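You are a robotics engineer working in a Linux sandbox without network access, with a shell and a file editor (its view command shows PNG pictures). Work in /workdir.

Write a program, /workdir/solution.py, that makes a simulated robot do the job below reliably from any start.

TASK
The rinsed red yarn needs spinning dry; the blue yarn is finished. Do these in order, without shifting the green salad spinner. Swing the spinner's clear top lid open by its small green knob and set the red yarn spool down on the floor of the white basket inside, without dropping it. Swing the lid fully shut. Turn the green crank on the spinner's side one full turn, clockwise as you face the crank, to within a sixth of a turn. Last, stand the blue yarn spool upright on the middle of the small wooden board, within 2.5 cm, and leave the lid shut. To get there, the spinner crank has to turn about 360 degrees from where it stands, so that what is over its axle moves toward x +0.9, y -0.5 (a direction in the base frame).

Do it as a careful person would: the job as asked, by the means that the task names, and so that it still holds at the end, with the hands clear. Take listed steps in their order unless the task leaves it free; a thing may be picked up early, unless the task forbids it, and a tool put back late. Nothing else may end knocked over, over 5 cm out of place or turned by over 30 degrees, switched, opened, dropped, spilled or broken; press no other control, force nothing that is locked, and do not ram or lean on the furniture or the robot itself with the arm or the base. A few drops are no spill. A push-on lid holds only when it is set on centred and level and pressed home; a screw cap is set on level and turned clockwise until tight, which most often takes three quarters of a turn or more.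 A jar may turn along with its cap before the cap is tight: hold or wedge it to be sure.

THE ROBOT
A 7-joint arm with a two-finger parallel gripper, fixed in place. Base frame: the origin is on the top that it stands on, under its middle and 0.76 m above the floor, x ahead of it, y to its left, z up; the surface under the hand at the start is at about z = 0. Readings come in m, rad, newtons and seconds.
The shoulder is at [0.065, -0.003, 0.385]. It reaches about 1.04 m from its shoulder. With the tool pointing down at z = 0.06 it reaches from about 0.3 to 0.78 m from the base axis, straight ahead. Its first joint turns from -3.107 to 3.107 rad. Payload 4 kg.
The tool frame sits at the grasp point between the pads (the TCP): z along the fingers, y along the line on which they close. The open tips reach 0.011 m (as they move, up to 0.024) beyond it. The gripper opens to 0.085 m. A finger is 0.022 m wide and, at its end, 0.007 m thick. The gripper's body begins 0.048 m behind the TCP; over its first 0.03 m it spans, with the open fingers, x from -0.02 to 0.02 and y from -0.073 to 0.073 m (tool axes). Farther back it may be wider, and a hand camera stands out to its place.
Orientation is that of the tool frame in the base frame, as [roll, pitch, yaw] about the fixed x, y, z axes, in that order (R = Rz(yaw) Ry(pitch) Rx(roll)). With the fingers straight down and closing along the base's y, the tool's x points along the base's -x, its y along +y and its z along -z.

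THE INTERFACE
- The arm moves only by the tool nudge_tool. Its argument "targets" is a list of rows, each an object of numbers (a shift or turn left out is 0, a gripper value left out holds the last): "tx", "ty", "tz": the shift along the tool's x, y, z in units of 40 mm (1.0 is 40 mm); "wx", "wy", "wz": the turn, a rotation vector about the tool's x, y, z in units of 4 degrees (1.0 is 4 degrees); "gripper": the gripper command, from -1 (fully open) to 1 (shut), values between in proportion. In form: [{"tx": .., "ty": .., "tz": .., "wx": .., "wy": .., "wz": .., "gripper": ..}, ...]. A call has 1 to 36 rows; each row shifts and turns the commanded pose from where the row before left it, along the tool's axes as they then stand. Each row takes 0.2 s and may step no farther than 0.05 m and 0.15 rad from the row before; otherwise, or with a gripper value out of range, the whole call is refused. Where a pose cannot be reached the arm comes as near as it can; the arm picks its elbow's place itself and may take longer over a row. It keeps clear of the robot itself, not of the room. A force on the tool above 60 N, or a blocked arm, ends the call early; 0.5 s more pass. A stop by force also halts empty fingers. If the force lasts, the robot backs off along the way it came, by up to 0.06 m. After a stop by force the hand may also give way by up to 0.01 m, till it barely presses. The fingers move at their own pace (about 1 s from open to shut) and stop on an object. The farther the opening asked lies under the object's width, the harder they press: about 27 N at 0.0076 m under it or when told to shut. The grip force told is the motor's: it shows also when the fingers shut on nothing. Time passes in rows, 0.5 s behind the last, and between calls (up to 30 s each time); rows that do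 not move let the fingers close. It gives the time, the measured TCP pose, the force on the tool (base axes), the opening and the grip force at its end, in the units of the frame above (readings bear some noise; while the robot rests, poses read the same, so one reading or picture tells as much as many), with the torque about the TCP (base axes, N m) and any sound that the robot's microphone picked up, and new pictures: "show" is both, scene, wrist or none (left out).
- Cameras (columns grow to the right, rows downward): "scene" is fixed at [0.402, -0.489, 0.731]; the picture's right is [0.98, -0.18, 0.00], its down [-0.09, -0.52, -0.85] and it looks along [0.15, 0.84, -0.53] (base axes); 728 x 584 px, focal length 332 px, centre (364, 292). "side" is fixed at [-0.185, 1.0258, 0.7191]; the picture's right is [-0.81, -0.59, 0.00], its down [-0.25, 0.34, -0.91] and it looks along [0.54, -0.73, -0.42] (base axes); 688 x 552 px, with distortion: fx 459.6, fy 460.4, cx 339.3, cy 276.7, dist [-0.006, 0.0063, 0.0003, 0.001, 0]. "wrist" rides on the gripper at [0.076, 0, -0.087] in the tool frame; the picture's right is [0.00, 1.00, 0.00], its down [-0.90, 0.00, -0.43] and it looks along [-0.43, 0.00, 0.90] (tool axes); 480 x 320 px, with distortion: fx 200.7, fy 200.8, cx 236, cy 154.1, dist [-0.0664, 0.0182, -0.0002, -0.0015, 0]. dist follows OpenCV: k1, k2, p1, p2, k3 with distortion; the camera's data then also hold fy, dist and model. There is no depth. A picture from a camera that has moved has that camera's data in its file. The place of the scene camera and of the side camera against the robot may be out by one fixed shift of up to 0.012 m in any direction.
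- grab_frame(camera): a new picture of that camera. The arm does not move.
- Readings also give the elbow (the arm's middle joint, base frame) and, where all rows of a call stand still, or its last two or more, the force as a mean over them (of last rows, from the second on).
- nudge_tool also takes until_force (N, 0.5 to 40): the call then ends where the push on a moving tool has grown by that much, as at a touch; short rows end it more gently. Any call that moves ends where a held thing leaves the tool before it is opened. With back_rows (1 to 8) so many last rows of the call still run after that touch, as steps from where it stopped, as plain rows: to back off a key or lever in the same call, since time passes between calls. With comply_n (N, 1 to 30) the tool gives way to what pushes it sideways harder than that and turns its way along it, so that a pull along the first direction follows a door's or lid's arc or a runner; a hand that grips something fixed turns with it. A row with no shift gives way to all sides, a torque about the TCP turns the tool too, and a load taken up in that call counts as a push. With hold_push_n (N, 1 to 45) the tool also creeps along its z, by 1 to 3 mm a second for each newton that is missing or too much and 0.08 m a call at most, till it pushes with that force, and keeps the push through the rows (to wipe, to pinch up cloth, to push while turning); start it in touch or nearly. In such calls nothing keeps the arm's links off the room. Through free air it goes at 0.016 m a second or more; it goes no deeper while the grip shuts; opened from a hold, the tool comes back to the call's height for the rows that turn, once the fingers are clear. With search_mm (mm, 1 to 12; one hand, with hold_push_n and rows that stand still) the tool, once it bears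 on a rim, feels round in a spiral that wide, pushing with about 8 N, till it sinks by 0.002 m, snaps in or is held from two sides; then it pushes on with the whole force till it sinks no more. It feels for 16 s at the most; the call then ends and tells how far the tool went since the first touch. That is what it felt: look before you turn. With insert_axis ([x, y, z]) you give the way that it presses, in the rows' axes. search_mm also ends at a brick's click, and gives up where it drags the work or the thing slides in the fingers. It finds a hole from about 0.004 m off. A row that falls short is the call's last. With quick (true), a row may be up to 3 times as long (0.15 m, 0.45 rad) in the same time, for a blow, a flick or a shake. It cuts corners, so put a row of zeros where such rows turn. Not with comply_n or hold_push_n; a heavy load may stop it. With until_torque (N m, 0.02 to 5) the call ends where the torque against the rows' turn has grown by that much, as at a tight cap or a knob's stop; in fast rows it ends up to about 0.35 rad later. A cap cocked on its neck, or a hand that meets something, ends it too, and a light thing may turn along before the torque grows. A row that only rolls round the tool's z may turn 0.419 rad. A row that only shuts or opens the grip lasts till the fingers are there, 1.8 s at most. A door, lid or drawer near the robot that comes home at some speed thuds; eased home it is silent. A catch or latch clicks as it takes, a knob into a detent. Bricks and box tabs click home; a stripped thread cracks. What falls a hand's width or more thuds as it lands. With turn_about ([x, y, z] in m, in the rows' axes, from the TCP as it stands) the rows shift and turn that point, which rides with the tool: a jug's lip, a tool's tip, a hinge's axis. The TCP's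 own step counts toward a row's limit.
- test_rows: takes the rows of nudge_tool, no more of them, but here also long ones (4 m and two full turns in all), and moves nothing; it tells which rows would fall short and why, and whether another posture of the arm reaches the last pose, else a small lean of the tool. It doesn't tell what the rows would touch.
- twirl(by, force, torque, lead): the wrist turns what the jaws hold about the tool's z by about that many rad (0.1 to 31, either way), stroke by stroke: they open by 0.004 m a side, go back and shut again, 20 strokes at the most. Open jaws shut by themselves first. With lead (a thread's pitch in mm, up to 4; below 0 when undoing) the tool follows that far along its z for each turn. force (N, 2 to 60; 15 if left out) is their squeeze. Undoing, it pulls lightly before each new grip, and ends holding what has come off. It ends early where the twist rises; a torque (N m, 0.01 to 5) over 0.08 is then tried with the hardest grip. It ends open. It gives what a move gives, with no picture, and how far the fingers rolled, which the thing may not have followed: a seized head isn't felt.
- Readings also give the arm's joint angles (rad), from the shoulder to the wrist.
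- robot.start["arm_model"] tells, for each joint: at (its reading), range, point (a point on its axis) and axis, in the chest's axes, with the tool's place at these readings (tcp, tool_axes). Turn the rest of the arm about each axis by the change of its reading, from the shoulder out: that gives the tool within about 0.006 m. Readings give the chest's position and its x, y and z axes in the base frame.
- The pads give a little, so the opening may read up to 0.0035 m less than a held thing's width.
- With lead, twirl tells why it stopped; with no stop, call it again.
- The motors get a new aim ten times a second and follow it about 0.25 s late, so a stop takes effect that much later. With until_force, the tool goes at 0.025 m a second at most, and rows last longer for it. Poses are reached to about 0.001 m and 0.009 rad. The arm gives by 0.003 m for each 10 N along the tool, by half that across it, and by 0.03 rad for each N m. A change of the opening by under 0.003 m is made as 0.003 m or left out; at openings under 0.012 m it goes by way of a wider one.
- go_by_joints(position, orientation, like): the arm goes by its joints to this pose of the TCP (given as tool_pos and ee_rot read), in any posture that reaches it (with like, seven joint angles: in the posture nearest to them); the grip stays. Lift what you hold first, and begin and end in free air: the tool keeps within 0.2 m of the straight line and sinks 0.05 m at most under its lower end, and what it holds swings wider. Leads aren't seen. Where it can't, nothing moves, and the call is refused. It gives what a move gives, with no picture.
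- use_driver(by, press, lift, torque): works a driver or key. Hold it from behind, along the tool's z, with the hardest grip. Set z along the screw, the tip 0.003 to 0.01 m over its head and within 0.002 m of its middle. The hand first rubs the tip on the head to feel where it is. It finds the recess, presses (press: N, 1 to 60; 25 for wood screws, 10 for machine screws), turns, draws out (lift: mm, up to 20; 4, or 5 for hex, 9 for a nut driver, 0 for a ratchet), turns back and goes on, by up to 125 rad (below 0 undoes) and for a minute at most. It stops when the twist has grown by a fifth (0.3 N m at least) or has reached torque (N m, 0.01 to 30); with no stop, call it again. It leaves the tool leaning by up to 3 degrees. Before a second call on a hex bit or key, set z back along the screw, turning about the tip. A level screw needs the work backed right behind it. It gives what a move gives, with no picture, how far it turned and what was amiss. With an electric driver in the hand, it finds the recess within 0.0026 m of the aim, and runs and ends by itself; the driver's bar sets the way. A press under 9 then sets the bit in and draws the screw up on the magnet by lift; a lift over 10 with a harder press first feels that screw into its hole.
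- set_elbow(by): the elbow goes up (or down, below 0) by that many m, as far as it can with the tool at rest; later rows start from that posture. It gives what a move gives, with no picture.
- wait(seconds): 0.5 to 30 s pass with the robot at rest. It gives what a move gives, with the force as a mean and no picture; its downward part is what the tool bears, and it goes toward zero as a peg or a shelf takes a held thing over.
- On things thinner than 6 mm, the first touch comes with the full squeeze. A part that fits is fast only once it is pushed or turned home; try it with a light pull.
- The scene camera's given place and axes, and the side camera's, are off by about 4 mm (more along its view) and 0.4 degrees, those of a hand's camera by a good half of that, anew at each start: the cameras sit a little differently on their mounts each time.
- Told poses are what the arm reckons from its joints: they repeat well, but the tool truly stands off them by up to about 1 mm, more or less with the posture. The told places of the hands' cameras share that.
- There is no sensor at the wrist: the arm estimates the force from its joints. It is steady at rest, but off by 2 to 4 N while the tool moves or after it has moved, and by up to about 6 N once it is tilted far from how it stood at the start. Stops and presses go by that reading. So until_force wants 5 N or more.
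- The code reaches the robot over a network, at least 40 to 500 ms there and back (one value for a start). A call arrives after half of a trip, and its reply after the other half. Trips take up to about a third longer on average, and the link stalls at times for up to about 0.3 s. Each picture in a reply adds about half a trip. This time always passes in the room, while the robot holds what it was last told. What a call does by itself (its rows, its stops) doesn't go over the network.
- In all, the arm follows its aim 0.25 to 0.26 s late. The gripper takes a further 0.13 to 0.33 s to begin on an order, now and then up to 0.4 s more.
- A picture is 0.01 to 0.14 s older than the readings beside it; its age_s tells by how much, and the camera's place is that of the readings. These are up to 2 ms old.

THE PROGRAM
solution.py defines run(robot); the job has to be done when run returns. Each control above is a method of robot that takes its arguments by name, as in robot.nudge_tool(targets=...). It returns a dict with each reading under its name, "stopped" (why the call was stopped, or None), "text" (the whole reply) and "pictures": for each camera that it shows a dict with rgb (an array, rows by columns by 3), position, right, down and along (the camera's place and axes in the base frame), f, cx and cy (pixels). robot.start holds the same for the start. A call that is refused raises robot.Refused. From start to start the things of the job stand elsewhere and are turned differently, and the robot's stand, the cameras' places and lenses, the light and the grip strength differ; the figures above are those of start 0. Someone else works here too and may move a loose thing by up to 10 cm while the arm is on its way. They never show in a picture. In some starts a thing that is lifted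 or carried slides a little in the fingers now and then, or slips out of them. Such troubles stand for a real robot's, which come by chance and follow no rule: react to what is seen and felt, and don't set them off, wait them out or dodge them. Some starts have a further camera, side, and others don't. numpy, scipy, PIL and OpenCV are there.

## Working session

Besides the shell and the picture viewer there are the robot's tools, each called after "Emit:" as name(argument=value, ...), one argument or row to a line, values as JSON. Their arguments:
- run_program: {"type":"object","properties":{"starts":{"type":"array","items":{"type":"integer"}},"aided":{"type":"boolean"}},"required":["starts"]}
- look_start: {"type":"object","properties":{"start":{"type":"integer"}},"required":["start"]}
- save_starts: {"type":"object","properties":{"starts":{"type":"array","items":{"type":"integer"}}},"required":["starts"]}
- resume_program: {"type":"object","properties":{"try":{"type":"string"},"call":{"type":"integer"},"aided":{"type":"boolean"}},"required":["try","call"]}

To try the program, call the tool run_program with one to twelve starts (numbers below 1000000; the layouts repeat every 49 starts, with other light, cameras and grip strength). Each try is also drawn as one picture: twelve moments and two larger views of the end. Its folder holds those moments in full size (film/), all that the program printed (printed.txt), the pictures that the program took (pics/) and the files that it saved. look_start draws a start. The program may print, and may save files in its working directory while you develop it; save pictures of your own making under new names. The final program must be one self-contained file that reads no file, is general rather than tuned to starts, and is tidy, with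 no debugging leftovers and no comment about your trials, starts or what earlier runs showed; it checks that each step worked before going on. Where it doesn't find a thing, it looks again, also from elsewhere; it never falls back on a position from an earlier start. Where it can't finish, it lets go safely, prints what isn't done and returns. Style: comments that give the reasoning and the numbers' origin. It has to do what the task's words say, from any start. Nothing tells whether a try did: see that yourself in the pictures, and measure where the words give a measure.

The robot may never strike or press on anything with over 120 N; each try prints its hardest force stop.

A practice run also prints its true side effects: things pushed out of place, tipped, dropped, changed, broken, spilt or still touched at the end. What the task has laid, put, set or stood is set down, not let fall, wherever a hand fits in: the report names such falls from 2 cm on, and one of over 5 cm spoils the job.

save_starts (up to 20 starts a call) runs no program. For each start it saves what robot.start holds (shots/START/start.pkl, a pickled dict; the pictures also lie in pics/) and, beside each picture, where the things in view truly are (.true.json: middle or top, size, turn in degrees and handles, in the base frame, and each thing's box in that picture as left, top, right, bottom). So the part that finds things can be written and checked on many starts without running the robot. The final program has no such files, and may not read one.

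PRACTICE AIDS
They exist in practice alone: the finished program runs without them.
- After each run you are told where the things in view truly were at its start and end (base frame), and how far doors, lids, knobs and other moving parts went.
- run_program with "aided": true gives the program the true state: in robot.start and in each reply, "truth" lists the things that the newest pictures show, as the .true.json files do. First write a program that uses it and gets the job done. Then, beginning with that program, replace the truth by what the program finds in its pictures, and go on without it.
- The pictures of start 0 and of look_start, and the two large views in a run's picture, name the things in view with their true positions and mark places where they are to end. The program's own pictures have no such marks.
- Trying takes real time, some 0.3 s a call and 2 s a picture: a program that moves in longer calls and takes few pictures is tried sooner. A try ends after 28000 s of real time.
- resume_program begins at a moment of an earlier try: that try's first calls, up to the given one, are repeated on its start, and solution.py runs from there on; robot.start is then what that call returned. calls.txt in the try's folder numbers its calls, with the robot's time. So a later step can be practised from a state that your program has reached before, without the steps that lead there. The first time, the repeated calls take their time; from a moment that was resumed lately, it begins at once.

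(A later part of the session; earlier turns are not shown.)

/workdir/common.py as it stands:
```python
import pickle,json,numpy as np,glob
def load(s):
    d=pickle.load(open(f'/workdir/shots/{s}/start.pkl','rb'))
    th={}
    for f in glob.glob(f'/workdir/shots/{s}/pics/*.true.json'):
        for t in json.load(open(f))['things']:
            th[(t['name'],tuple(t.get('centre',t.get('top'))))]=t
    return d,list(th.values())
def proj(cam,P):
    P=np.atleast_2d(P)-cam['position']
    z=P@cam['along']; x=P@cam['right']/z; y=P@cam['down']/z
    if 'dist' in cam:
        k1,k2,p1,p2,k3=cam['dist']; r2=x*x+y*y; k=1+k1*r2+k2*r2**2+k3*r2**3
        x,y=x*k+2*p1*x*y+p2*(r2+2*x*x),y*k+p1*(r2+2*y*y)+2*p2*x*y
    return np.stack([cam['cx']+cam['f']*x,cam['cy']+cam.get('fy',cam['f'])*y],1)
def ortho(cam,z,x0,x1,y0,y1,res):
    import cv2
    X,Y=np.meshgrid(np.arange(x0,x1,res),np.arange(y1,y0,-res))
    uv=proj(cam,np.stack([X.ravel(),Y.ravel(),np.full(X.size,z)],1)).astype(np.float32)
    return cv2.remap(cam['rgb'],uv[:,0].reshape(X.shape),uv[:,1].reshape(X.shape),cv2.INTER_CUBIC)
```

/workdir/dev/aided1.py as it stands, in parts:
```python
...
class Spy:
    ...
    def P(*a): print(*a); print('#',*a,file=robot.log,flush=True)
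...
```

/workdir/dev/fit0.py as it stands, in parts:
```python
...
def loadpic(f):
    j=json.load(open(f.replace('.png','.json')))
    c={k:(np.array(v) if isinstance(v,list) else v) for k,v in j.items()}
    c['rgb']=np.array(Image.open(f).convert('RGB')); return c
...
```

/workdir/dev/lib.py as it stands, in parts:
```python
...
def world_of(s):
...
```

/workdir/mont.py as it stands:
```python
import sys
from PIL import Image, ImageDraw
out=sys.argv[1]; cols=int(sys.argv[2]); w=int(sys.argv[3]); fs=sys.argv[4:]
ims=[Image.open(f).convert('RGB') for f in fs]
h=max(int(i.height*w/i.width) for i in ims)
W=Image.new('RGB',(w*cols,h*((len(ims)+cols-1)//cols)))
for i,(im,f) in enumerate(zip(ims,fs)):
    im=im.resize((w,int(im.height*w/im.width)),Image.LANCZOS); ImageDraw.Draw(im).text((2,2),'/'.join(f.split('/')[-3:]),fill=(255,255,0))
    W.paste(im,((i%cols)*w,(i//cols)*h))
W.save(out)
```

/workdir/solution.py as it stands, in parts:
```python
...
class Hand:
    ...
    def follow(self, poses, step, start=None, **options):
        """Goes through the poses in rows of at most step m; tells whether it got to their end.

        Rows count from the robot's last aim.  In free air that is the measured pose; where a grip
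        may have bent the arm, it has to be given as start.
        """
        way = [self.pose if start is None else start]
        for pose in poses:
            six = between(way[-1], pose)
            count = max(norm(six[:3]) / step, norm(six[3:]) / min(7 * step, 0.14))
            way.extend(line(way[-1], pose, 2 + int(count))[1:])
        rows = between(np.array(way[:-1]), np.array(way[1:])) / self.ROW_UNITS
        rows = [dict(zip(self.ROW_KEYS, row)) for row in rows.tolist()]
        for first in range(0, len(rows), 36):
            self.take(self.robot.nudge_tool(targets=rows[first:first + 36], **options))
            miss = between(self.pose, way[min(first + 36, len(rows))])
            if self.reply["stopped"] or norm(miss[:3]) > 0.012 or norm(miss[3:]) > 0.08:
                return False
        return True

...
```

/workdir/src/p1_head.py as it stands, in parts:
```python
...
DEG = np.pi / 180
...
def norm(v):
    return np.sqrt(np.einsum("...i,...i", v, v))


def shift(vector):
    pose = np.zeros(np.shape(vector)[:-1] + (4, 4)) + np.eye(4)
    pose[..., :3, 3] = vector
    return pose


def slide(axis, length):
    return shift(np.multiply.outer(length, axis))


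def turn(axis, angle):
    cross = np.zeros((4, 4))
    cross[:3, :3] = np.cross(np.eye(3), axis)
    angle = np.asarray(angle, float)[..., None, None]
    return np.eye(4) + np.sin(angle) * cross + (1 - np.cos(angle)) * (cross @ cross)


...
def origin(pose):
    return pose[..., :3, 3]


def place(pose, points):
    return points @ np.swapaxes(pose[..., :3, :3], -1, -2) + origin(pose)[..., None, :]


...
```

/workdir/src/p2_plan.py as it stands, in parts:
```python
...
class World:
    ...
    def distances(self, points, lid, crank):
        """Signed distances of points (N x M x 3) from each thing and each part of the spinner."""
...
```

View /workdir/runs/008_start1/film.png

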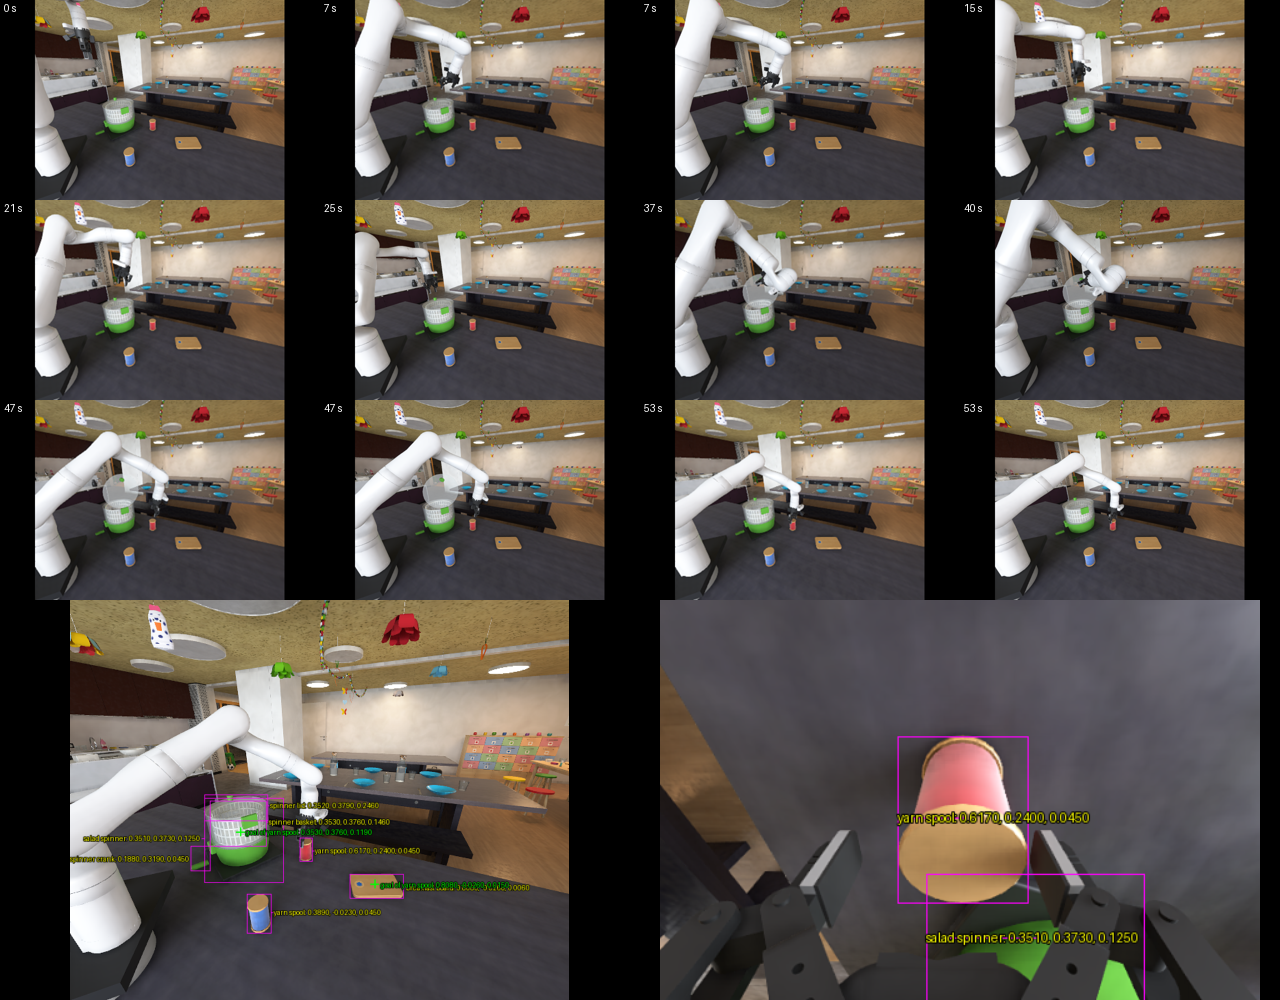

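```bash
cd /workdir && grep -v grab_frame runs/008_start2/log.txt | sed -e 's/nudge_tool//' | cut -c1-200 | sed -n 1,75p; ls -la --time-style=full-iso runs/008_start2/{solution.py,film.png,pics/000_scene.png} runs/008_start1/{film.png,pics/000_scene.png}; python mont.py pics/a.png 5 384 $(ls runs/008_start2/pics/*wrist.png)
```

```text
0 start start 0 t 0.0 [0.1391, 0.3494, 0.5814] F [0.0, 0.0, 0.0] T [0.0, 0.0, 0.0] op 0.0853 0.2 q [1.257, 0.138, -0.11, 1.145, 0.016, 1.857, 1.78] elb 0.010  
1 start  1 t 1.4 [0.1391, 0.3494, 0.5814] F [-0.2, -0.1, 0.1] T [0.03, -0.05, 0.02] op 0.0853 0.0 q [1.257, 0.138, -0.11, 1.145, 0.016, 1.857, 1.78] elb 0.010  
2 travel  15 t 5.2 [0.4239, 0.3548, 0.4483] F [0.3, 0.3, 0.1] T [-0.07, -0.01, 0.04] op 0.0853 0.1 q [0.923, 0.463, 0.098, 1.133, 0.117, 1.532, 1.805] elb 0.004  
# shift [-0. -0.  0.] yaw 0.0 lid -0.0 crank -0.0
6 travel  32 t 13.6 [0.4798, 0.252, 0.4412] F [-0.3, 0.6, -0.6] T [-0.15, -0.16, 0.02] op 0.0853 0.0 q [0.71, 0.393, 0.562, 1.347, -0.52, 1.468, -0.026] elb 0.052  
# shift [-0. -0.  0.] yaw 0.0 lid -0.0 crank -0.0
8 travel  20 t 18.9 [0.4863, 0.2792, 0.4471] F [0.0, 1.3, -0.7] T [-0.18, -0.11, -0.03] op 0.0853 0.0 q [0.934, 0.585, 0.948, 1.133, -0.658, 1.717, -1.868] elb 0.106  
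# shift [-0. -0.  0.] yaw 0.0 lid -0.0 crank -0.0
10 survey  1 t 21.8 [0.4862, 0.279, 0.4469] F [0.0, 1.3, -0.7] T [-0.18, -0.14, -0.02] op 0.0505 0.0 q [0.932, 0.585, 0.948, 1.133, -0.658, 1.717, -1.866] elb 0.106  
11 travel  18 t 26.2 [0.5514, 0.3742, 0.3392] F [0.9, 0.3, -0.1] T [-0.14, 0.19, 0.15] op 0.0505 0.0 q [0.705, 0.991, 0.642, 0.576, -0.716, 1.847, -0.791] elb 0.051  
# shift [-0. -0.  0.] yaw 0.0 lid -0.0 crank -0.0
14 lid hover  7 t 29.1 [0.5366, 0.3797, 0.2809] F [-0.3, -0.7, 0.7] T [0.17, -0.15, 0.0] op 0.0505 0.1 q [0.778, 0.986, 0.639, 0.801, -0.686, 1.667, -0.723] elb 0.069  
15 lid hover  1 t 31.3 [0.5367, 0.3796, 0.2812] F [0.7, 0.3, 1.0] T [-0.18, 0.12, 0.04] op 0.0257 20.8 q [0.785, 0.977, 0.641, 0.819, -0.684, 1.653, -0.716] elb 0.071  
16 swing  35 t 39.1 [0.3254, 0.2174, 0.4762] F [-0.3, 0.7, 5.5] T [-0.32, -0.46, -0.53] op 0.0257 20.7 q [0.476, -0.019, 0.752, 2.3, -1.148, 1.407, 1.108] elb 0.008  
17 swing  1 t 41.1 [0.3249, 0.2171, 0.4761] F [-1.1, 3.7, -0.2] T [-0.3, -0.19, -0.15] op 0.0499 0.1 q [0.475, -0.021, 0.752, 2.302, -1.148, 1.408, 1.112] elb 0.008  
18 swing  4 t 42.6 [0.3195, 0.1648, 0.4951] F [-3.3, 3.1, -1.0] T [-0.24, -0.3, -0.53] op 0.0499 0.1 q [0.367, -0.007, 0.845, 2.204, -1.005, 1.607, 1.093] elb 0.003  
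# shift [3.1 2.4 0. ] yaw -0.2 lid 91.7 crank -0.0
# lid shift [3.1 2.4 0. ] yaw -0.2 lid 91.7 crank -0.0
21 lid after  1 t 45.0 [0.3196, 0.1646, 0.4949] F [-3.4, 3.1, -1.4] T [-0.19, -0.34, -0.57] op 0.0853 0.0 q [0.365, -0.003, 0.845, 2.203, -1.005, 1.611, 1.094] elb 0.003  
22 travel  30 t 51.8 [0.6836, -0.0355, 0.1742] F [-0.9, 2.1, -1.2] T [-0.36, -0.19, -0.26] op 0.0853 0.0 q [0.105, 1.007, 0.796, 1.464, -1.375, 1.241, 1.29] elb 0.146  
# shift [3.1 2.4 0. ] yaw -0.2 lid 91.7 crank -0.0
26 travel  14 t 57.6 [0.74, 0.0276, 0.1722] F [-1.2, 0.2, 0.4] T [-0.02, -0.26, 0.09] op 0.0853 0.0 q [0.351, 1.154, 0.962, 0.984, -0.991, 1.293, 1.08] elb 0.136  
# shift [3.1 2.4 0. ] yaw -0.2 lid 91.7 crank -0.0
28 hover red spool  9 t 60.6 [0.7509, 0.0349, 0.0743] F [-1.0, 0.2, 0.2] T [-0.06, -0.21, -0.12] op 0.0853 0.0 q [0.339, 1.307, 0.92, 0.96, -1.075, 1.171, 1.096] elb 0.133  ['the forearm leant on some
# shift [3.5 2.3 0. ] yaw -0.3 lid 92.2 crank 0.0
30 around red spool  1 t 63.2 [0.7509, 0.0355, 0.0735] F [-2.2, 0.3, -0.3] T [0.0, -0.45, -0.02] op 0.0592 20.8 q [0.337, 1.304, 0.911, 0.969, -1.079, 1.164, 1.108] elb 0.133  ['the forearm leant on s
# grip 0.0592 8.0 [-0.0035  0.      0.0282]
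31 around red spool  6 t 65.2 [0.7508, 0.0355, 0.1535] F [-0.1, 0.8, -0.8] T [-0.15, -0.2, -0.05] op 0.0592 20.9 q [0.347, 1.201, 0.963, 0.937, -1.016, 1.286, 1.056] elb 0.132  
# shift [3.4 2.3 0. ] yaw -0.3 lid 92.5 crank 0.0
33 travel  28 t 72.9 [0.4567, 0.3326, 0.3426] F [0.4, 1.1, -0.8] T [-0.12, -0.03, 0.05] op 0.0592 20.7 q [1.197, 0.623, 0.99, 1.456, -0.667, 1.328, 1.482] elb 0.134  
# shift [3.4 2.3 0. ] yaw -0.3 lid 92.5 crank 0.0
# in hand 0.0592 [(array([-0.0002,  0.0003,  0.0002]), 0)]
36 over red spool  9 t 76.2 [0.4579, 0.3305, 0.2167] F [0.1, 0.7, -0.2] T [-0.08, -0.04, -0.06] op 0.0592 20.9 q [1.14, 0.771, 0.876, 1.644, -0.827, 1.058, 1.648] elb 0.147  
37 over red spool  19 t 80.1 [0.4577, 0.3313, 0.1931] F [-0.6, -0.5, 0.5] T [0.04, -0.13, 0.02] op 0.0592 20.8 q [1.138, 0.813, 0.866, 1.663, -0.871, 1.021, 1.682] elb 0.151 stopped in row 16: the for
# touch stopped in row 16: the force on the tool changed by as much as was asked; the commanded pose now lies on the row's line, as far along as the tool got [ 0.0005 -0.0001  0.0007] [-0.6, -0.5, 0.5
38 over red spool  1 t 81.6 [0.4577, 0.3313, 0.193] F [-0.6, -0.3, 0.3] T [0.04, -0.16, 0.02] op 0.0853 0.0 q [1.136, 0.813, 0.866, 1.663, -0.871, 1.021, 1.682] elb 0.151  
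39 over red spool  7 t 83.8 [0.4575, 0.3185, 0.2924] F [0.1, 0.5, 0.1] T [-0.07, -0.04, -0.14] op 0.0853 0.1 q [1.169, 0.661, 0.955, 1.569, -0.712, 1.206, 1.567] elb 0.140  
# shift [3.2 2.5 0. ] yaw -0.3 lid 92.5 crank -0.1
# shift [3.2 2.5 0. ] yaw -0.3 lid 92.5 crank -0.1
42 put red spool  1 t 86.7 [0.4579, 0.3174, 0.2921] F [0.7, 0.2, 0.1] T [-0.01, 0.05, -0.12] op 0.0499 0.0 q [1.168, 0.661, 0.953, 1.571, -0.712, 1.206, 1.569] elb 0.141  
43 travel  36 t 94.7 [0.3751, 0.0792, 0.2953] F [-0.8, 1.1, 0.1] T [-0.19, -0.32, -0.03] op 0.0499 0.1 q [0.243, 0.716, 0.942, 1.972, -0.908, 1.74, 1.396] elb 0.163  
44 travel  8 t 97.1 [0.3269, 0.1577, 0.4668] F [-3.0, 2.2, -1.0] T [0.01, -0.21, -0.52] op 0.0499 0.1 q [-0.281, 0.515, 0.251, 2.218, -1.047, 1.906, 1.326] elb 0.033  
# shift [3.2 2.5 0. ] yaw -0.3 lid 92.5 crank -0.1
47 lid hover  6 t 99.8 [0.3209, 0.2176, 0.468] F [-2.8, 1.9, -1.0] T [0.14, -0.21, -0.43] op 0.0499 0.0 q [-0.213, 0.485, 0.115, 2.3, -1.194, 1.778, 1.3] elb 0.011  
48 lid hover  1 t 102.1 [0.3209, 0.2173, 0.4678] F [-2.8, 2.0, -0.7] T [0.07, -0.21, -0.43] op 0.026 20.2 q [-0.213, 0.485, 0.117, 2.3, -1.194, 1.778, 1.3] elb 0.011  
49 swing  35 t 109.9 [0.536, 0.3732, 0.2756] F [0.8, -0.3, 3.2] T [0.03, -0.25, 0.33] op 0.026 20.2 q [0.33, 1.098, 0.211, 0.949, -1.07, 1.714, -0.922] elb 0.025  ['heard: thud']
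50 swing  1 t 112.3 [0.536, 0.3732, 0.2754] F [-2.0, 1.4, 0.1] T [-0.15, -0.19, 0.1] op 0.0505 0.0 q [0.33, 1.098, 0.211, 0.949, -1.07, 1.714, -0.922] elb 0.025  
51 swing  5 t 114.0 [0.5655, 0.3326, 0.3059] F [-0.2, 1.7, -1.3] T [0.1, -0.04, 0.14] op 0.0505 0.1 q [0.25, 1.112, 0.213, 0.803, -1.052, 1.827, -0.983] elb 0.021  
# shift [3.2 2.8 0. ] yaw -0.4 lid -0.0 crank -0.1
# lid shift [3.2 2.8 0. ] yaw -0.4 lid -0.0 crank -0.1
54 lid after  1 t 116.2 [0.5655, 0.333, 0.306] F [-0.4, 1.6, -1.2] T [0.09, -0.07, 0.13] op 0.0363 0.0 q [0.25, 1.112, 0.213, 0.803, -1.052, 1.827, -0.983] elb 0.021  
55 travel  36 t 124.4 [0.315, 0.5907, 0.2405] F [-2.1, 1.1, 0.1] T [-0.18, -0.34, -0.03] op 0.0363 0.1 q [1.618, 1.072, 0.737, 0.867, -0.19, 1.365, -1.367] elb 0.090  
56 travel  4 t 125.9 [0.2559, 0.5405, 0.2275] F [-1.4, 2.1, 1.3] T [-0.08, -0.26, -0.15] op 0.0363 0.1 q [1.78, 1.131, 0.801, 0.934, -0.115, 1.497, -1.408] elb 0.107  
# shift [3.2 2.8 0. ] yaw -0.4 lid -0.0 crank -0.1
60 travel  25 t 133.3 [0.3232, 0.5143, 0.0825] F [-0.4, 0.4, 1.3] T [0.05, -0.06, 0.07] op 0.0363 0.1 q [1.358, 1.225, 0.162, 0.93, 0.244, 1.312, 0.82] elb 0.018  
# shift [3.2 2.8 0. ] yaw -0.4 lid -0.0 crank -0.1
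62 crank hover  5 t 135.5 [0.3376, 0.494, 0.0396] F [-0.9, 0.4, 1.3] T [0.06, -0.16, 0.08] op 0.0363 0.1 q [1.332, 1.258, 0.161, 1.012, 0.255, 1.187, 0.805] elb 0.021  
63 crank hover  1 t 137.5 [0.3374, 0.4942, 0.0399] F [-0.9, 0.4, 1.9] T [0.01, -0.09, 0.06] op 0.022 20.4 q [1.332, 1.258, 0.161, 1.012, 0.255, 1.185, 0.805] elb 0.021  
64 stroke  16 t 142.3 [0.3768, 0.5217, 0.0671] F [-4.8, 2.6, -3.4] T [-0.22, -0.65, -0.44] op 0.022 20.2 q [1.859, 1.384, 0.606, 1.548, 1.045, 0.609, -0.777] elb 0.149  
65 stroke  1 t 143.7 [0.3769, 0.5216, 0.068] F [-3.7, 4.0, -1.1] T [-0.37, -0.55, -0.79] op 0.0363 0.0 q [1.857, 1.381, 0.606, 1.55, 1.045, 0.611, -0.773] elb 0.149  
66 stroke  4 t 145.2 [0.3311, 0.5187, 0.089] F [-2.4, 2.9, -2.2] T [-0.26, -0.59, -0.66] op 0.0363 0.0 q [1.885, 1.292, 0.496, 1.59, 1.077, 0.731, -0.778] elb 0.119  
# shift [2.5 2.5 0. ] yaw -0.6 lid -0.0 crank 59.8
68 travel  14 t 149.7 [0.3466, 0.5245, 0.1075] F [-1.5, 2.8, 0.3] T [-0.39, -0.22, -0.46] op 0.0363 0.0 q [1.517, 1.042, 0.18, 1.494, 0.873, 0.761, -0.063] elb 0.032  
# shift [2.5 2.5 0. ] yaw -0.6 lid -0.0 crank 59.8
70 crank hover  5 t 151.8 [0.3807, 0.5234, 0.0706] F [-2.9, 2.0, -0.1] T [-0.39, -0.39, -0.28] op 0.0363 0.2 q [1.466, 1.122, 0.202, 1.454, 0.902, 0.691, -0.073] elb 0.038  
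71 crank hover  1 t 154.1 [0.38, 0.5235, 0.0708] F [-2.8, 2.0, -0.1] T [-0.38, -0.34, -0.29] op 0.0217 20.7 q [1.466, 1.122, 0.202, 1.456, 0.902, 0.691, -0.073] elb 0.038  
72 stroke  16 t 158.5 [0.3759, 0.5209, 0.1256] F [-3.2, 4.9, 1.2] T [0.0, -0.06, -0.78] op 0.0217 20.6 q [1.887, 1.567, 0.515, 1.538, 1.428, 1.124, -1.497] elb 0.143  
73 stroke  1 t 159.8 [0.3759, 0.5209, 0.1254] F [-3.7, 4.4, 0.2] T [0.0, -0.1, -0.98] op 0.0363 0.0 q [1.887, 1.567, 0.515, 1.538, 1.428, 1.124, -1.497] elb 0.143  
74 stroke  4 t 161.4 [0.3272, 0.5102, 0.1225] F [-4.7, 4.3, 0.5] T [0.02, -0.05, -0.93] op 0.0363 0.1 q [1.89, 1.527, 0.349, 1.55, 1.438, 1.293, -1.492] elb 0.096  
# shift [3.2 2.7 0. ] yaw -0.8 lid -0.0 crank 119.4
76 travel  21 t 167.1 [0.3461, 0.5301, 0.1704] F [-2.4, 1.5, 0.1] T [-0.25, -0.39, -0.22] op 0.0363 0.0 q [1.422, 0.983, -0.033, 1.395, 0.969, 1.058, -0.045] elb 0.012  
# shift [3.2 2.7 0. ] yaw -0.8 lid -0.0 crank 119.4
78 crank hover  5 t 169.3 [0.3797, 0.5244, 0.1342] F [-3.0, 3.4, 0.8] T [-0.39, -0.35, -0.36] op 0.0363 0.1 q [1.379, 1.051, -0.007, 1.386, 1.007, 0.984, -0.061] elb 0.007  
79 crank hover  1 t 171.4 [0.3803, 0.5246, 0.1346] F [0.0, 3.5, 0.6] T [-0.23, -0.27, -0.29] op 0.0217 20.2 q [1.374, 1.047, -0.01, 1.382, 1.004, 0.984, -0.051] elb 0.008  
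80 stroke  16 t 175.4 [0.3305, 0.4893, 0.1585] F [-4.5, 7.3, -0.5] T [0.07, -0.27, -1.09] op 0.0217 20.0 q [1.89, 1.454, 0.354, 1.595, 1.368, 1.318, -1.45] elb 0.095  
-rw-r--r-- 1 agent agent 1362638 1970-01-01 00:00:00.000000000 +0000 runs/008_start1/film.png
-rw-r--r-- 1 agent agent  681226 1970-01-01 00:00:00.000000000 +0000 runs/008_start1/pics/000_scene.png
-rw-r--r-- 1 agent agent 1438645 1970-01-01 00:00:00.000000000 +0000 runs/008_start2/film.png
-rw-r--r-- 1 agent agent  626712 1970-01-01 00:00:00.000000000 +0000 runs/008_start2/pics/000_scene.png
-rw-r--r-- 1 agent agent   34670 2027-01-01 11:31:49.106691885 +0000 runs/008_start2/solution.py
```

View /workdir/pics/a.png

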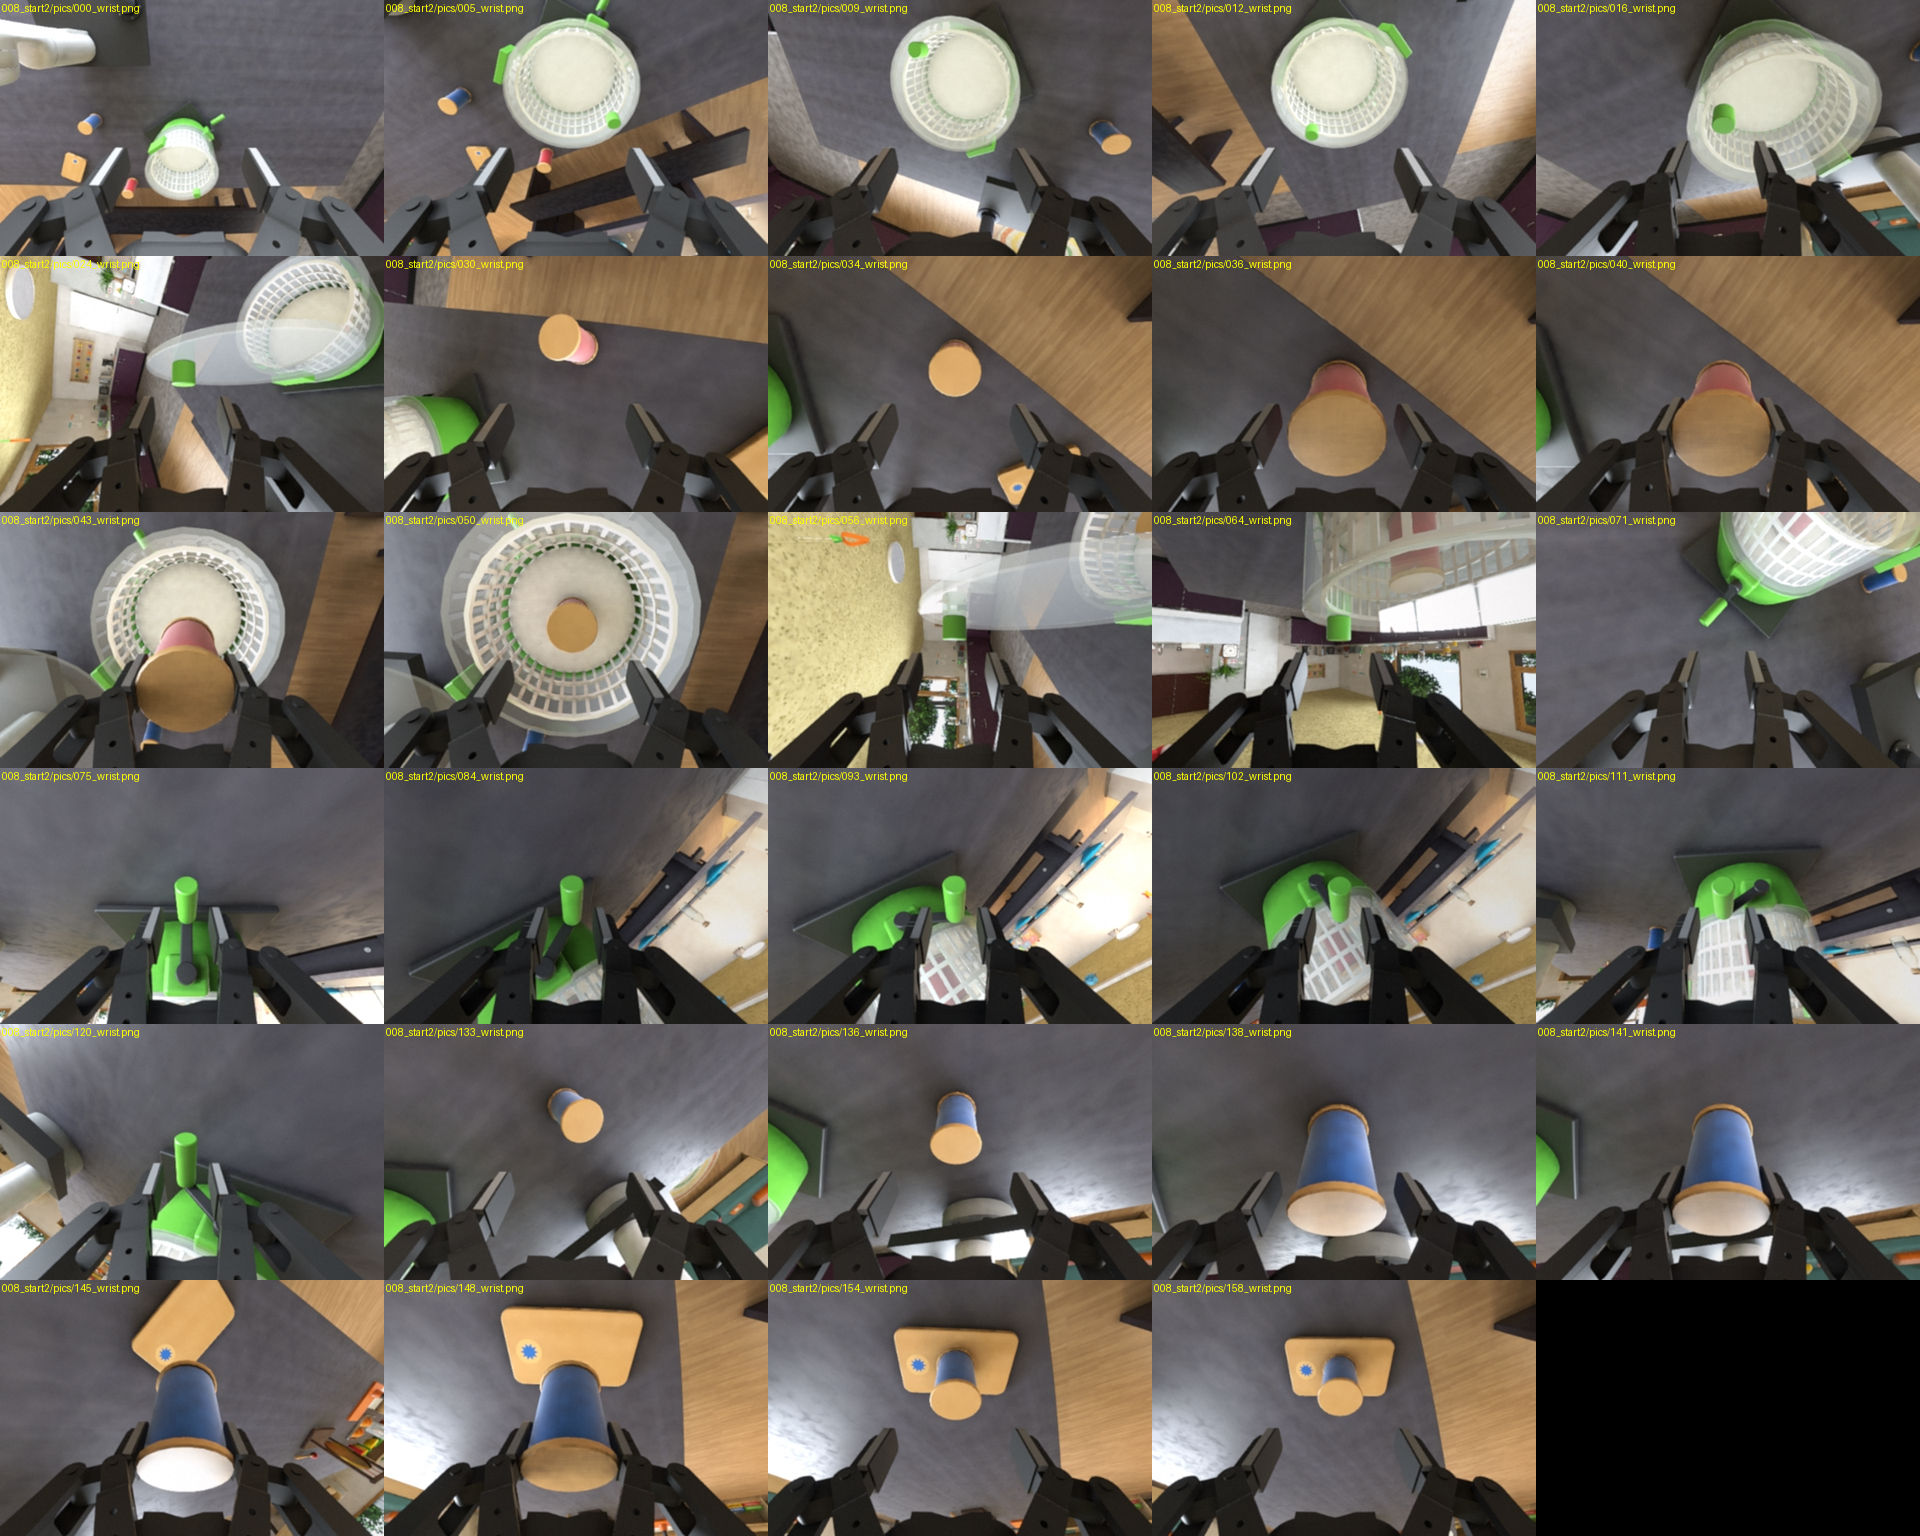

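```bash
cd /workdir && grep -o "\['the forearm.*" runs/008_start2/log.txt; grep -o "\['.*" runs/008_start1/log.txt | sort | uniq -c; cat > dev/t_null.py <<'EOF'
from lib import *
import re
from scipy.linalg import logm,expm
d,w=world_of(2); arm=w.arm
def fk(q):
    T=shift(arm.shoulder); ax=[]; 
    for a,sg,qq,L in ((Z,1,q[0],0),(Y,1,q[1],0),(Z,-1,q[2],arm.upper),(Y,1,q[3],arm.fore),(Z,-1,q[4],0),(Y,1,q[5],0),(Z,-1,q[6]-np.pi,arm.hand)):
        ax.append((origin(T).copy(),sg*T[:3,:3]@a)); T=T@turn(a,sg*qq)@slide(Z,L)
    J=np.array([np.r_[np.cross(a,origin(T)-p),a] for p,a in ax]).T
    return T,J,ax[3][0]
rows=[]
for l in open('/workdir/runs/008_start2/log.txt'):
    m=re.match(r'(\d+) (.*) nudge_tool (\d+) t .* q (\[.*?\]) elb',l)
    if m: rows.append((int(m[1]),m[2],int(m[3]),np.array(eval(m[4]))))
def sim(q,q1,W):
    T0=fk(q)[0]; T1=fk(q1)[0]; L=logm(np.linalg.inv(T0)@T1).real; q=q.copy()
    for u in np.linspace(0,1,31)[1:]:
        G=T0@expm(L*u)
        for _ in range(2):
            T,J,e=fk(q); dx=np.r_[origin(G)-origin(T),Rotation.from_matrix(G[:3,:3]@T[:3,:3].T).as_rotvec()]
            q+=W*(J.T@np.linalg.solve((J*W)@J.T,dx))
    return q
for a,b in zip(rows,rows[1:]):
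    if b[1] in('stroke','swing','crank hover','lid hover','hover red spool','over red spool') and b[2]>1:
        q=sim(a[3],b[3],np.ones(7)); e0,e1,ep=fk(a[3])[2],fk(b[3])[2],fk(q)[2]
        print(b[0],b[1],b[2],'q0',a[3],'dq',b[3]-a[3],'err',q-b[3],'elbow err %.3f'%norm(e1-ep))
EOF
cd dev && python t_null.py
```

```text
['the forearm leant on something, up to 7 N']
['the forearm leant on something, up to 5 N']
     13 ['']
      1 ['the forearm leant on something, up to 65 N', 'heard: thud', 'hardest press of base, trunk or arm so far: 51 N', 'stops so far: 1', 'stopped in row 9: the arm was blocked; the commanded pose is now the measured one']
14 lid hover 7 q0 [ 0.705  0.991  0.642  0.576 -0.716  1.847 -0.791] dq [ 0.073 -0.005 -0.003  0.225  0.03  -0.18   0.068] err [ 0.005  0.003  0.017  0.    -0.013  0.004  0.005] elbow err 0.002
16 swing 35 q0 [ 0.785  0.977  0.641  0.819 -0.684  1.653 -0.716] dq [-0.309 -0.996  0.111  1.481 -0.464 -0.246  1.824] err [ 0.126 -0.003  0.123 -0.     0.001 -0.005 -0.002] elbow err 0.002
18 swing 4 q0 [ 0.475 -0.021  0.752  2.302 -1.148  1.408  1.112] dq [-0.108  0.014  0.093 -0.098  0.143  0.199 -0.019] err [ 0.011 -0.     0.011  0.     0.    -0.    -0.   ] elbow err 0.000
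28 hover red spool 9 q0 [ 0.351  1.154  0.962  0.984 -0.991  1.293  1.08 ] dq [-0.012  0.153 -0.042 -0.024 -0.084 -0.122  0.016] err [-0.003 -0.004 -0.014  0.     0.013 -0.006 -0.004] elbow err 0.002
36 over red spool 9 q0 [ 1.197  0.623  0.99   1.456 -0.667  1.328  1.482] dq [-0.057  0.148 -0.114  0.188 -0.16  -0.27   0.166] err [ 0.001  0.001  0.002  0.    -0.001  0.001  0.001] elbow err 0.000
37 over red spool 19 q0 [ 1.14   0.771  0.876  1.644 -0.827  1.058  1.648] dq [-0.002  0.042 -0.01   0.019 -0.044 -0.037  0.034] err [-0.007 -0.006 -0.015  0.     0.011 -0.008 -0.008] elbow err 0.003
39 over red spool 7 q0 [ 1.136  0.813  0.866  1.663 -0.871  1.021  1.682] dq [ 0.033 -0.152  0.089 -0.094  0.159  0.185 -0.115] err [ 0.008  0.007  0.018  0.    -0.012  0.008  0.009] elbow err 0.004
47 lid hover 6 q0 [-0.281  0.515  0.251  2.218 -1.047  1.906  1.326] dq [ 0.068 -0.03  -0.136  0.082 -0.147 -0.128 -0.026] err [ 0.063  0.005  0.082  0.    -0.001  0.037  0.015] elbow err 0.012
49 swing 35 q0 [-0.213  0.485  0.117  2.3   -1.194  1.778  1.3  ] dq [ 0.543  0.613  0.094 -1.351  0.124 -0.064 -2.222] err [-0.006 -0.001 -0.016  0.     0.011 -0.006 -0.004] elbow err 0.002
51 swing 5 q0 [ 0.33   1.098  0.211  0.949 -1.07   1.714 -0.922] dq [-0.08   0.014  0.002 -0.146  0.018  0.113 -0.061] err [ 0.002  0.     0.005  0.    -0.004  0.002  0.001] elbow err 0.001
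62 crank hover 5 q0 [1.358 1.225 0.162 0.93  0.244 1.312 0.82 ] dq [-0.026  0.033 -0.001  0.082  0.011 -0.125 -0.015] err [ 0.002  0.     0.005  0.    -0.005 -0.001  0.003] elbow err 0.001
64 stroke 16 q0 [1.332 1.258 0.161 1.012 0.255 1.185 0.805] dq [ 0.527  0.126  0.445  0.536  0.79  -0.576 -1.582] err [ 0.165  0.161  0.333  0.    -0.668 -0.207  0.484] elbow err 0.096
66 stroke 4 q0 [ 1.857  1.381  0.606  1.55   1.045  0.611 -0.773] dq [ 0.028 -0.089 -0.11   0.04   0.032  0.12  -0.005] err [ 0.038  0.021  0.066  0.    -0.075 -0.049  0.044] elbow err 0.018
70 crank hover 5 q0 [ 1.517  1.042  0.18   1.494  0.873  0.761 -0.063] dq [-0.051  0.08   0.022 -0.04   0.029 -0.07  -0.01 ] err [-0. -0. -0.  0.  0.  0. -0.] elbow err 0.000
72 stroke 16 q0 [ 1.466  1.122  0.202  1.456  0.902  0.691 -0.073] dq [ 0.421  0.445  0.313  0.082  0.526  0.433 -1.424] err [ 0.203  0.167  0.347  0.    -0.357 -0.334  0.135] elbow err 0.110
74 stroke 4 q0 [ 1.887  1.567  0.515  1.538  1.428  1.124 -1.497] dq [ 0.003 -0.04  -0.166  0.012  0.01   0.169  0.005] err [ 0.073  0.031  0.111  0.    -0.089 -0.105  0.02 ] elbow err 0.034
78 crank hover 5 q0 [ 1.422  0.983 -0.033  1.395  0.969  1.058 -0.045] dq [-0.043  0.068  0.026 -0.009  0.038 -0.074 -0.016] err [-0.001  0.    -0.002  0.     0.001  0.001 -0.001] elbow err 0.000
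80 stroke 16 q0 [ 1.374  1.047 -0.01   1.382  1.004  0.984 -0.051] dq [ 0.516  0.407  0.364  0.213  0.364  0.334 -1.399] err [ 0.048  0.02   0.073  0.    -0.054 -0.067  0.016] elbow err 0.022
82 stroke 4 q0 [ 1.89   1.454  0.354  1.595  1.368  1.316 -1.449] dq [-0.009 -0.018 -0.171 -0.017  0.011  0.173 -0.003] err [ 0.081  0.02   0.121  0.    -0.086 -0.108  0.026] elbow err 0.035
86 crank hover 5 q0 [ 1.393  0.901 -0.201  1.461  0.976  1.211 -0.061] dq [-0.049  0.047  0.032  0.033  0.057 -0.096 -0.026] err [-0.001  0.    -0.001  0.     0.001  0.001 -0.001] elbow err 0.000
88 stroke 16 q0 [ 1.349  0.949 -0.166  1.492  1.035  1.117 -0.093] dq [ 0.541  0.517  0.344  0.138  0.323  0.326 -1.417] err [ 0.022  0.004  0.03   0.    -0.021 -0.029  0.007] elbow err 0.009
90 stroke 4 q0 [ 1.888  1.463  0.176  1.635  1.36   1.44  -1.508] dq [-0.01   0.    -0.171 -0.033  0.001  0.171 -0.003] err [ 0.083  0.005  0.117  0.    -0.08  -0.107  0.027] elbow err 0.035
94 crank hover 6 q0 [ 1.328  1.03  -0.19   1.121  0.599  1.475  0.499] dq [-0.029  0.026  0.017  0.108  0.035 -0.131 -0.04 ] err [ 0.    -0.     0.001  0.    -0.    -0.     0.   ] elbow err 0.000
96 stroke 16 q0 [ 1.299  1.054 -0.173  1.229  0.634  1.344  0.459] dq [ 0.546  0.283  0.372  0.403  0.572 -0.264 -1.522] err [ 0.096  0.026  0.146  0.    -0.123 -0.119  0.063] elbow err 0.041
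98 stroke 4 q0 [ 1.843  1.335  0.197  1.632  1.204  1.079 -1.059] dq [ 0.031 -0.045 -0.094 -0.018 -0.049  0.12   0.034] err [ 0.029  0.004  0.045  0.    -0.033 -0.034  0.017] elbow err 0.012
102 crank hover 6 q0 [ 0.962  1.325 -0.501  0.665  0.422  1.726  0.974] dq [-0.039  0.005 -0.024  0.173  0.034 -0.145 -0.052] err [ 0.009 -0.005  0.029  0.    -0.025 -0.006  0.012] elbow err 0.004
104 stroke 16 q0 [ 0.923  1.33  -0.525  0.84   0.456  1.578  0.922] dq [ 0.718 -0.234  0.958  0.965  0.82  -1.372 -1.519] err [-0.007 -0.003 -0.011  0.     0.016  0.008 -0.012] elbow err 0.003
106 stroke 4 q0 [ 1.641  1.098  0.429  1.803  1.274  0.211 -0.597] dq [ 0.015 -0.121 -0.071  0.066 -0.059  0.098  0.075] err [ 0.001  0.     0.001  0.    -0.002 -0.001  0.001] elbow err 0.000
```

```bash
cd /workdir && cat > dev/t_link.py <<'EOF'
from lib import *
from PIL import Image
from fit0 import loadpic
import pickle
def chain(arm,q):
    T=shift(arm.shoulder); out=[]
    for a,sg,qq,L in ((Z,1,q[0],0),(Y,1,q[1],0),(Z,-1,q[2],arm.upper),(Y,1,q[3],arm.fore),(Z,-1,q[4],0),(Y,1,q[5],0),(Z,-1,q[6]-np.pi,arm.hand)):
        T=T@turn(a,sg*qq); out.append(T); T=T@slide(Z,L)
    return out+[T]
for s,q,lid in ((2,[0.339,1.307,0.92,0.96,-1.075,1.171,1.096],92),(2,[0.351,1.154,0.962,0.984,-0.991,1.293,1.08],92),(1,[0.545,1.093,0.428,1.162,-0.579,1.031,-0.838],92),(1,[0.543,0.983,0.48,1.117,-0.543,1.21,-0.876],92)):
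    d,w=world_of(s); F=chain(w.arm,q)
    for nm,T,L in (('upper',F[2],w.arm.upper),('fore',F[3],w.arm.fore)):
        z=np.linspace(0,L,43); P=place(T,np.outer(z,Z))[None]; f=w.distances(P,lid*DEG,0.)
        k=min(f,key=lambda k:f[k].min()); i=f[k].argmin()
        g=np.array([(w.distances(P[:,i:i+1]+1e-4*T[:3,a],lid*DEG,0.)[k][0,0]-f[k][0,i])/1e-4 for a in range(3)])
        print(s,nm,k,'dist %.3f at %.3f'%(f[k].min(),z[i]),'dir',-g)
ims=[]
for s,c in ((6,'scene'),(0,'side'),(32,'side'),(13,'side')):
    d,w=world_of(s); F=chain(w.arm,d['joint angles']); cam=d['pictures'][c]
sh=pickle.load(open('/workdir/runs/008_start2/shots.pkl','rb')); d,w=world_of(2)
fs=sorted(glob.glob('/workdir/runs/008_start2/pics/*.png'))[3:]
sh=sh[1:]
for (n,t,r),f in zip(sh,fs):
    if 'side' in f or ('scene' in f and n in (27,35,141,135,137)):
        cam=loadpic(f); F=chain(w.arm,r['joint angles']); im=cv2.resize(cam['rgb'],None,fx=2,fy=2,interpolation=cv2.INTER_CUBIC)
        for T,zs in ((F[2],np.linspace(0,w.arm.upper,6)),(F[3],np.linspace(0,w.arm.fore,5)[1:])):
            for p in place(T,np.outer(zs,Z)):
                u=proj(cam,p)[0]*2+.5; cv2.circle(im,(int(u[0]),int(u[1])),int(2*cam['f']*.05/((p-cam['position'])@cam['along'])),(255,0,0),1)
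        u=proj(cam,origin(F[3]))[0]*2; im=cv2.warpAffine(im,np.array([[1,0,350-u[0]],[0,1,250-u[1]]]),(700,600)); ims.append(im)
ims=(ims*2)[:6]
Image.fromarray(np.vstack([np.hstack(ims[:3]),np.hstack(ims[3:])])).save('/workdir/pics/a.png')
EOF
cd dev && python t_link.py
```

```text
2 upper lid dist 0.046 at 0.381 dir [-0.292  0.956 -0.015]
2 fore lid dist 0.059 at 0.000 dir [ 0.336  0.779 -0.529]
2 upper lid dist 0.082 at 0.371 dir [-0.108  0.993  0.047]
2 fore lid dist 0.094 at 0.000 dir [ 0.319  0.886 -0.336]
1 upper lid dist 0.076 at 0.381 dir [ 0.639  0.769 -0.001]
1 fore lid dist 0.057 at 0.082 dir [ 0.162  0.987 -0.003]
1 upper lid dist 0.114 at 0.351 dir [0.684 0.729 0.011]
1 fore lid dist 0.093 at 0.112 dir [0.447 0.894 0.   ]
```

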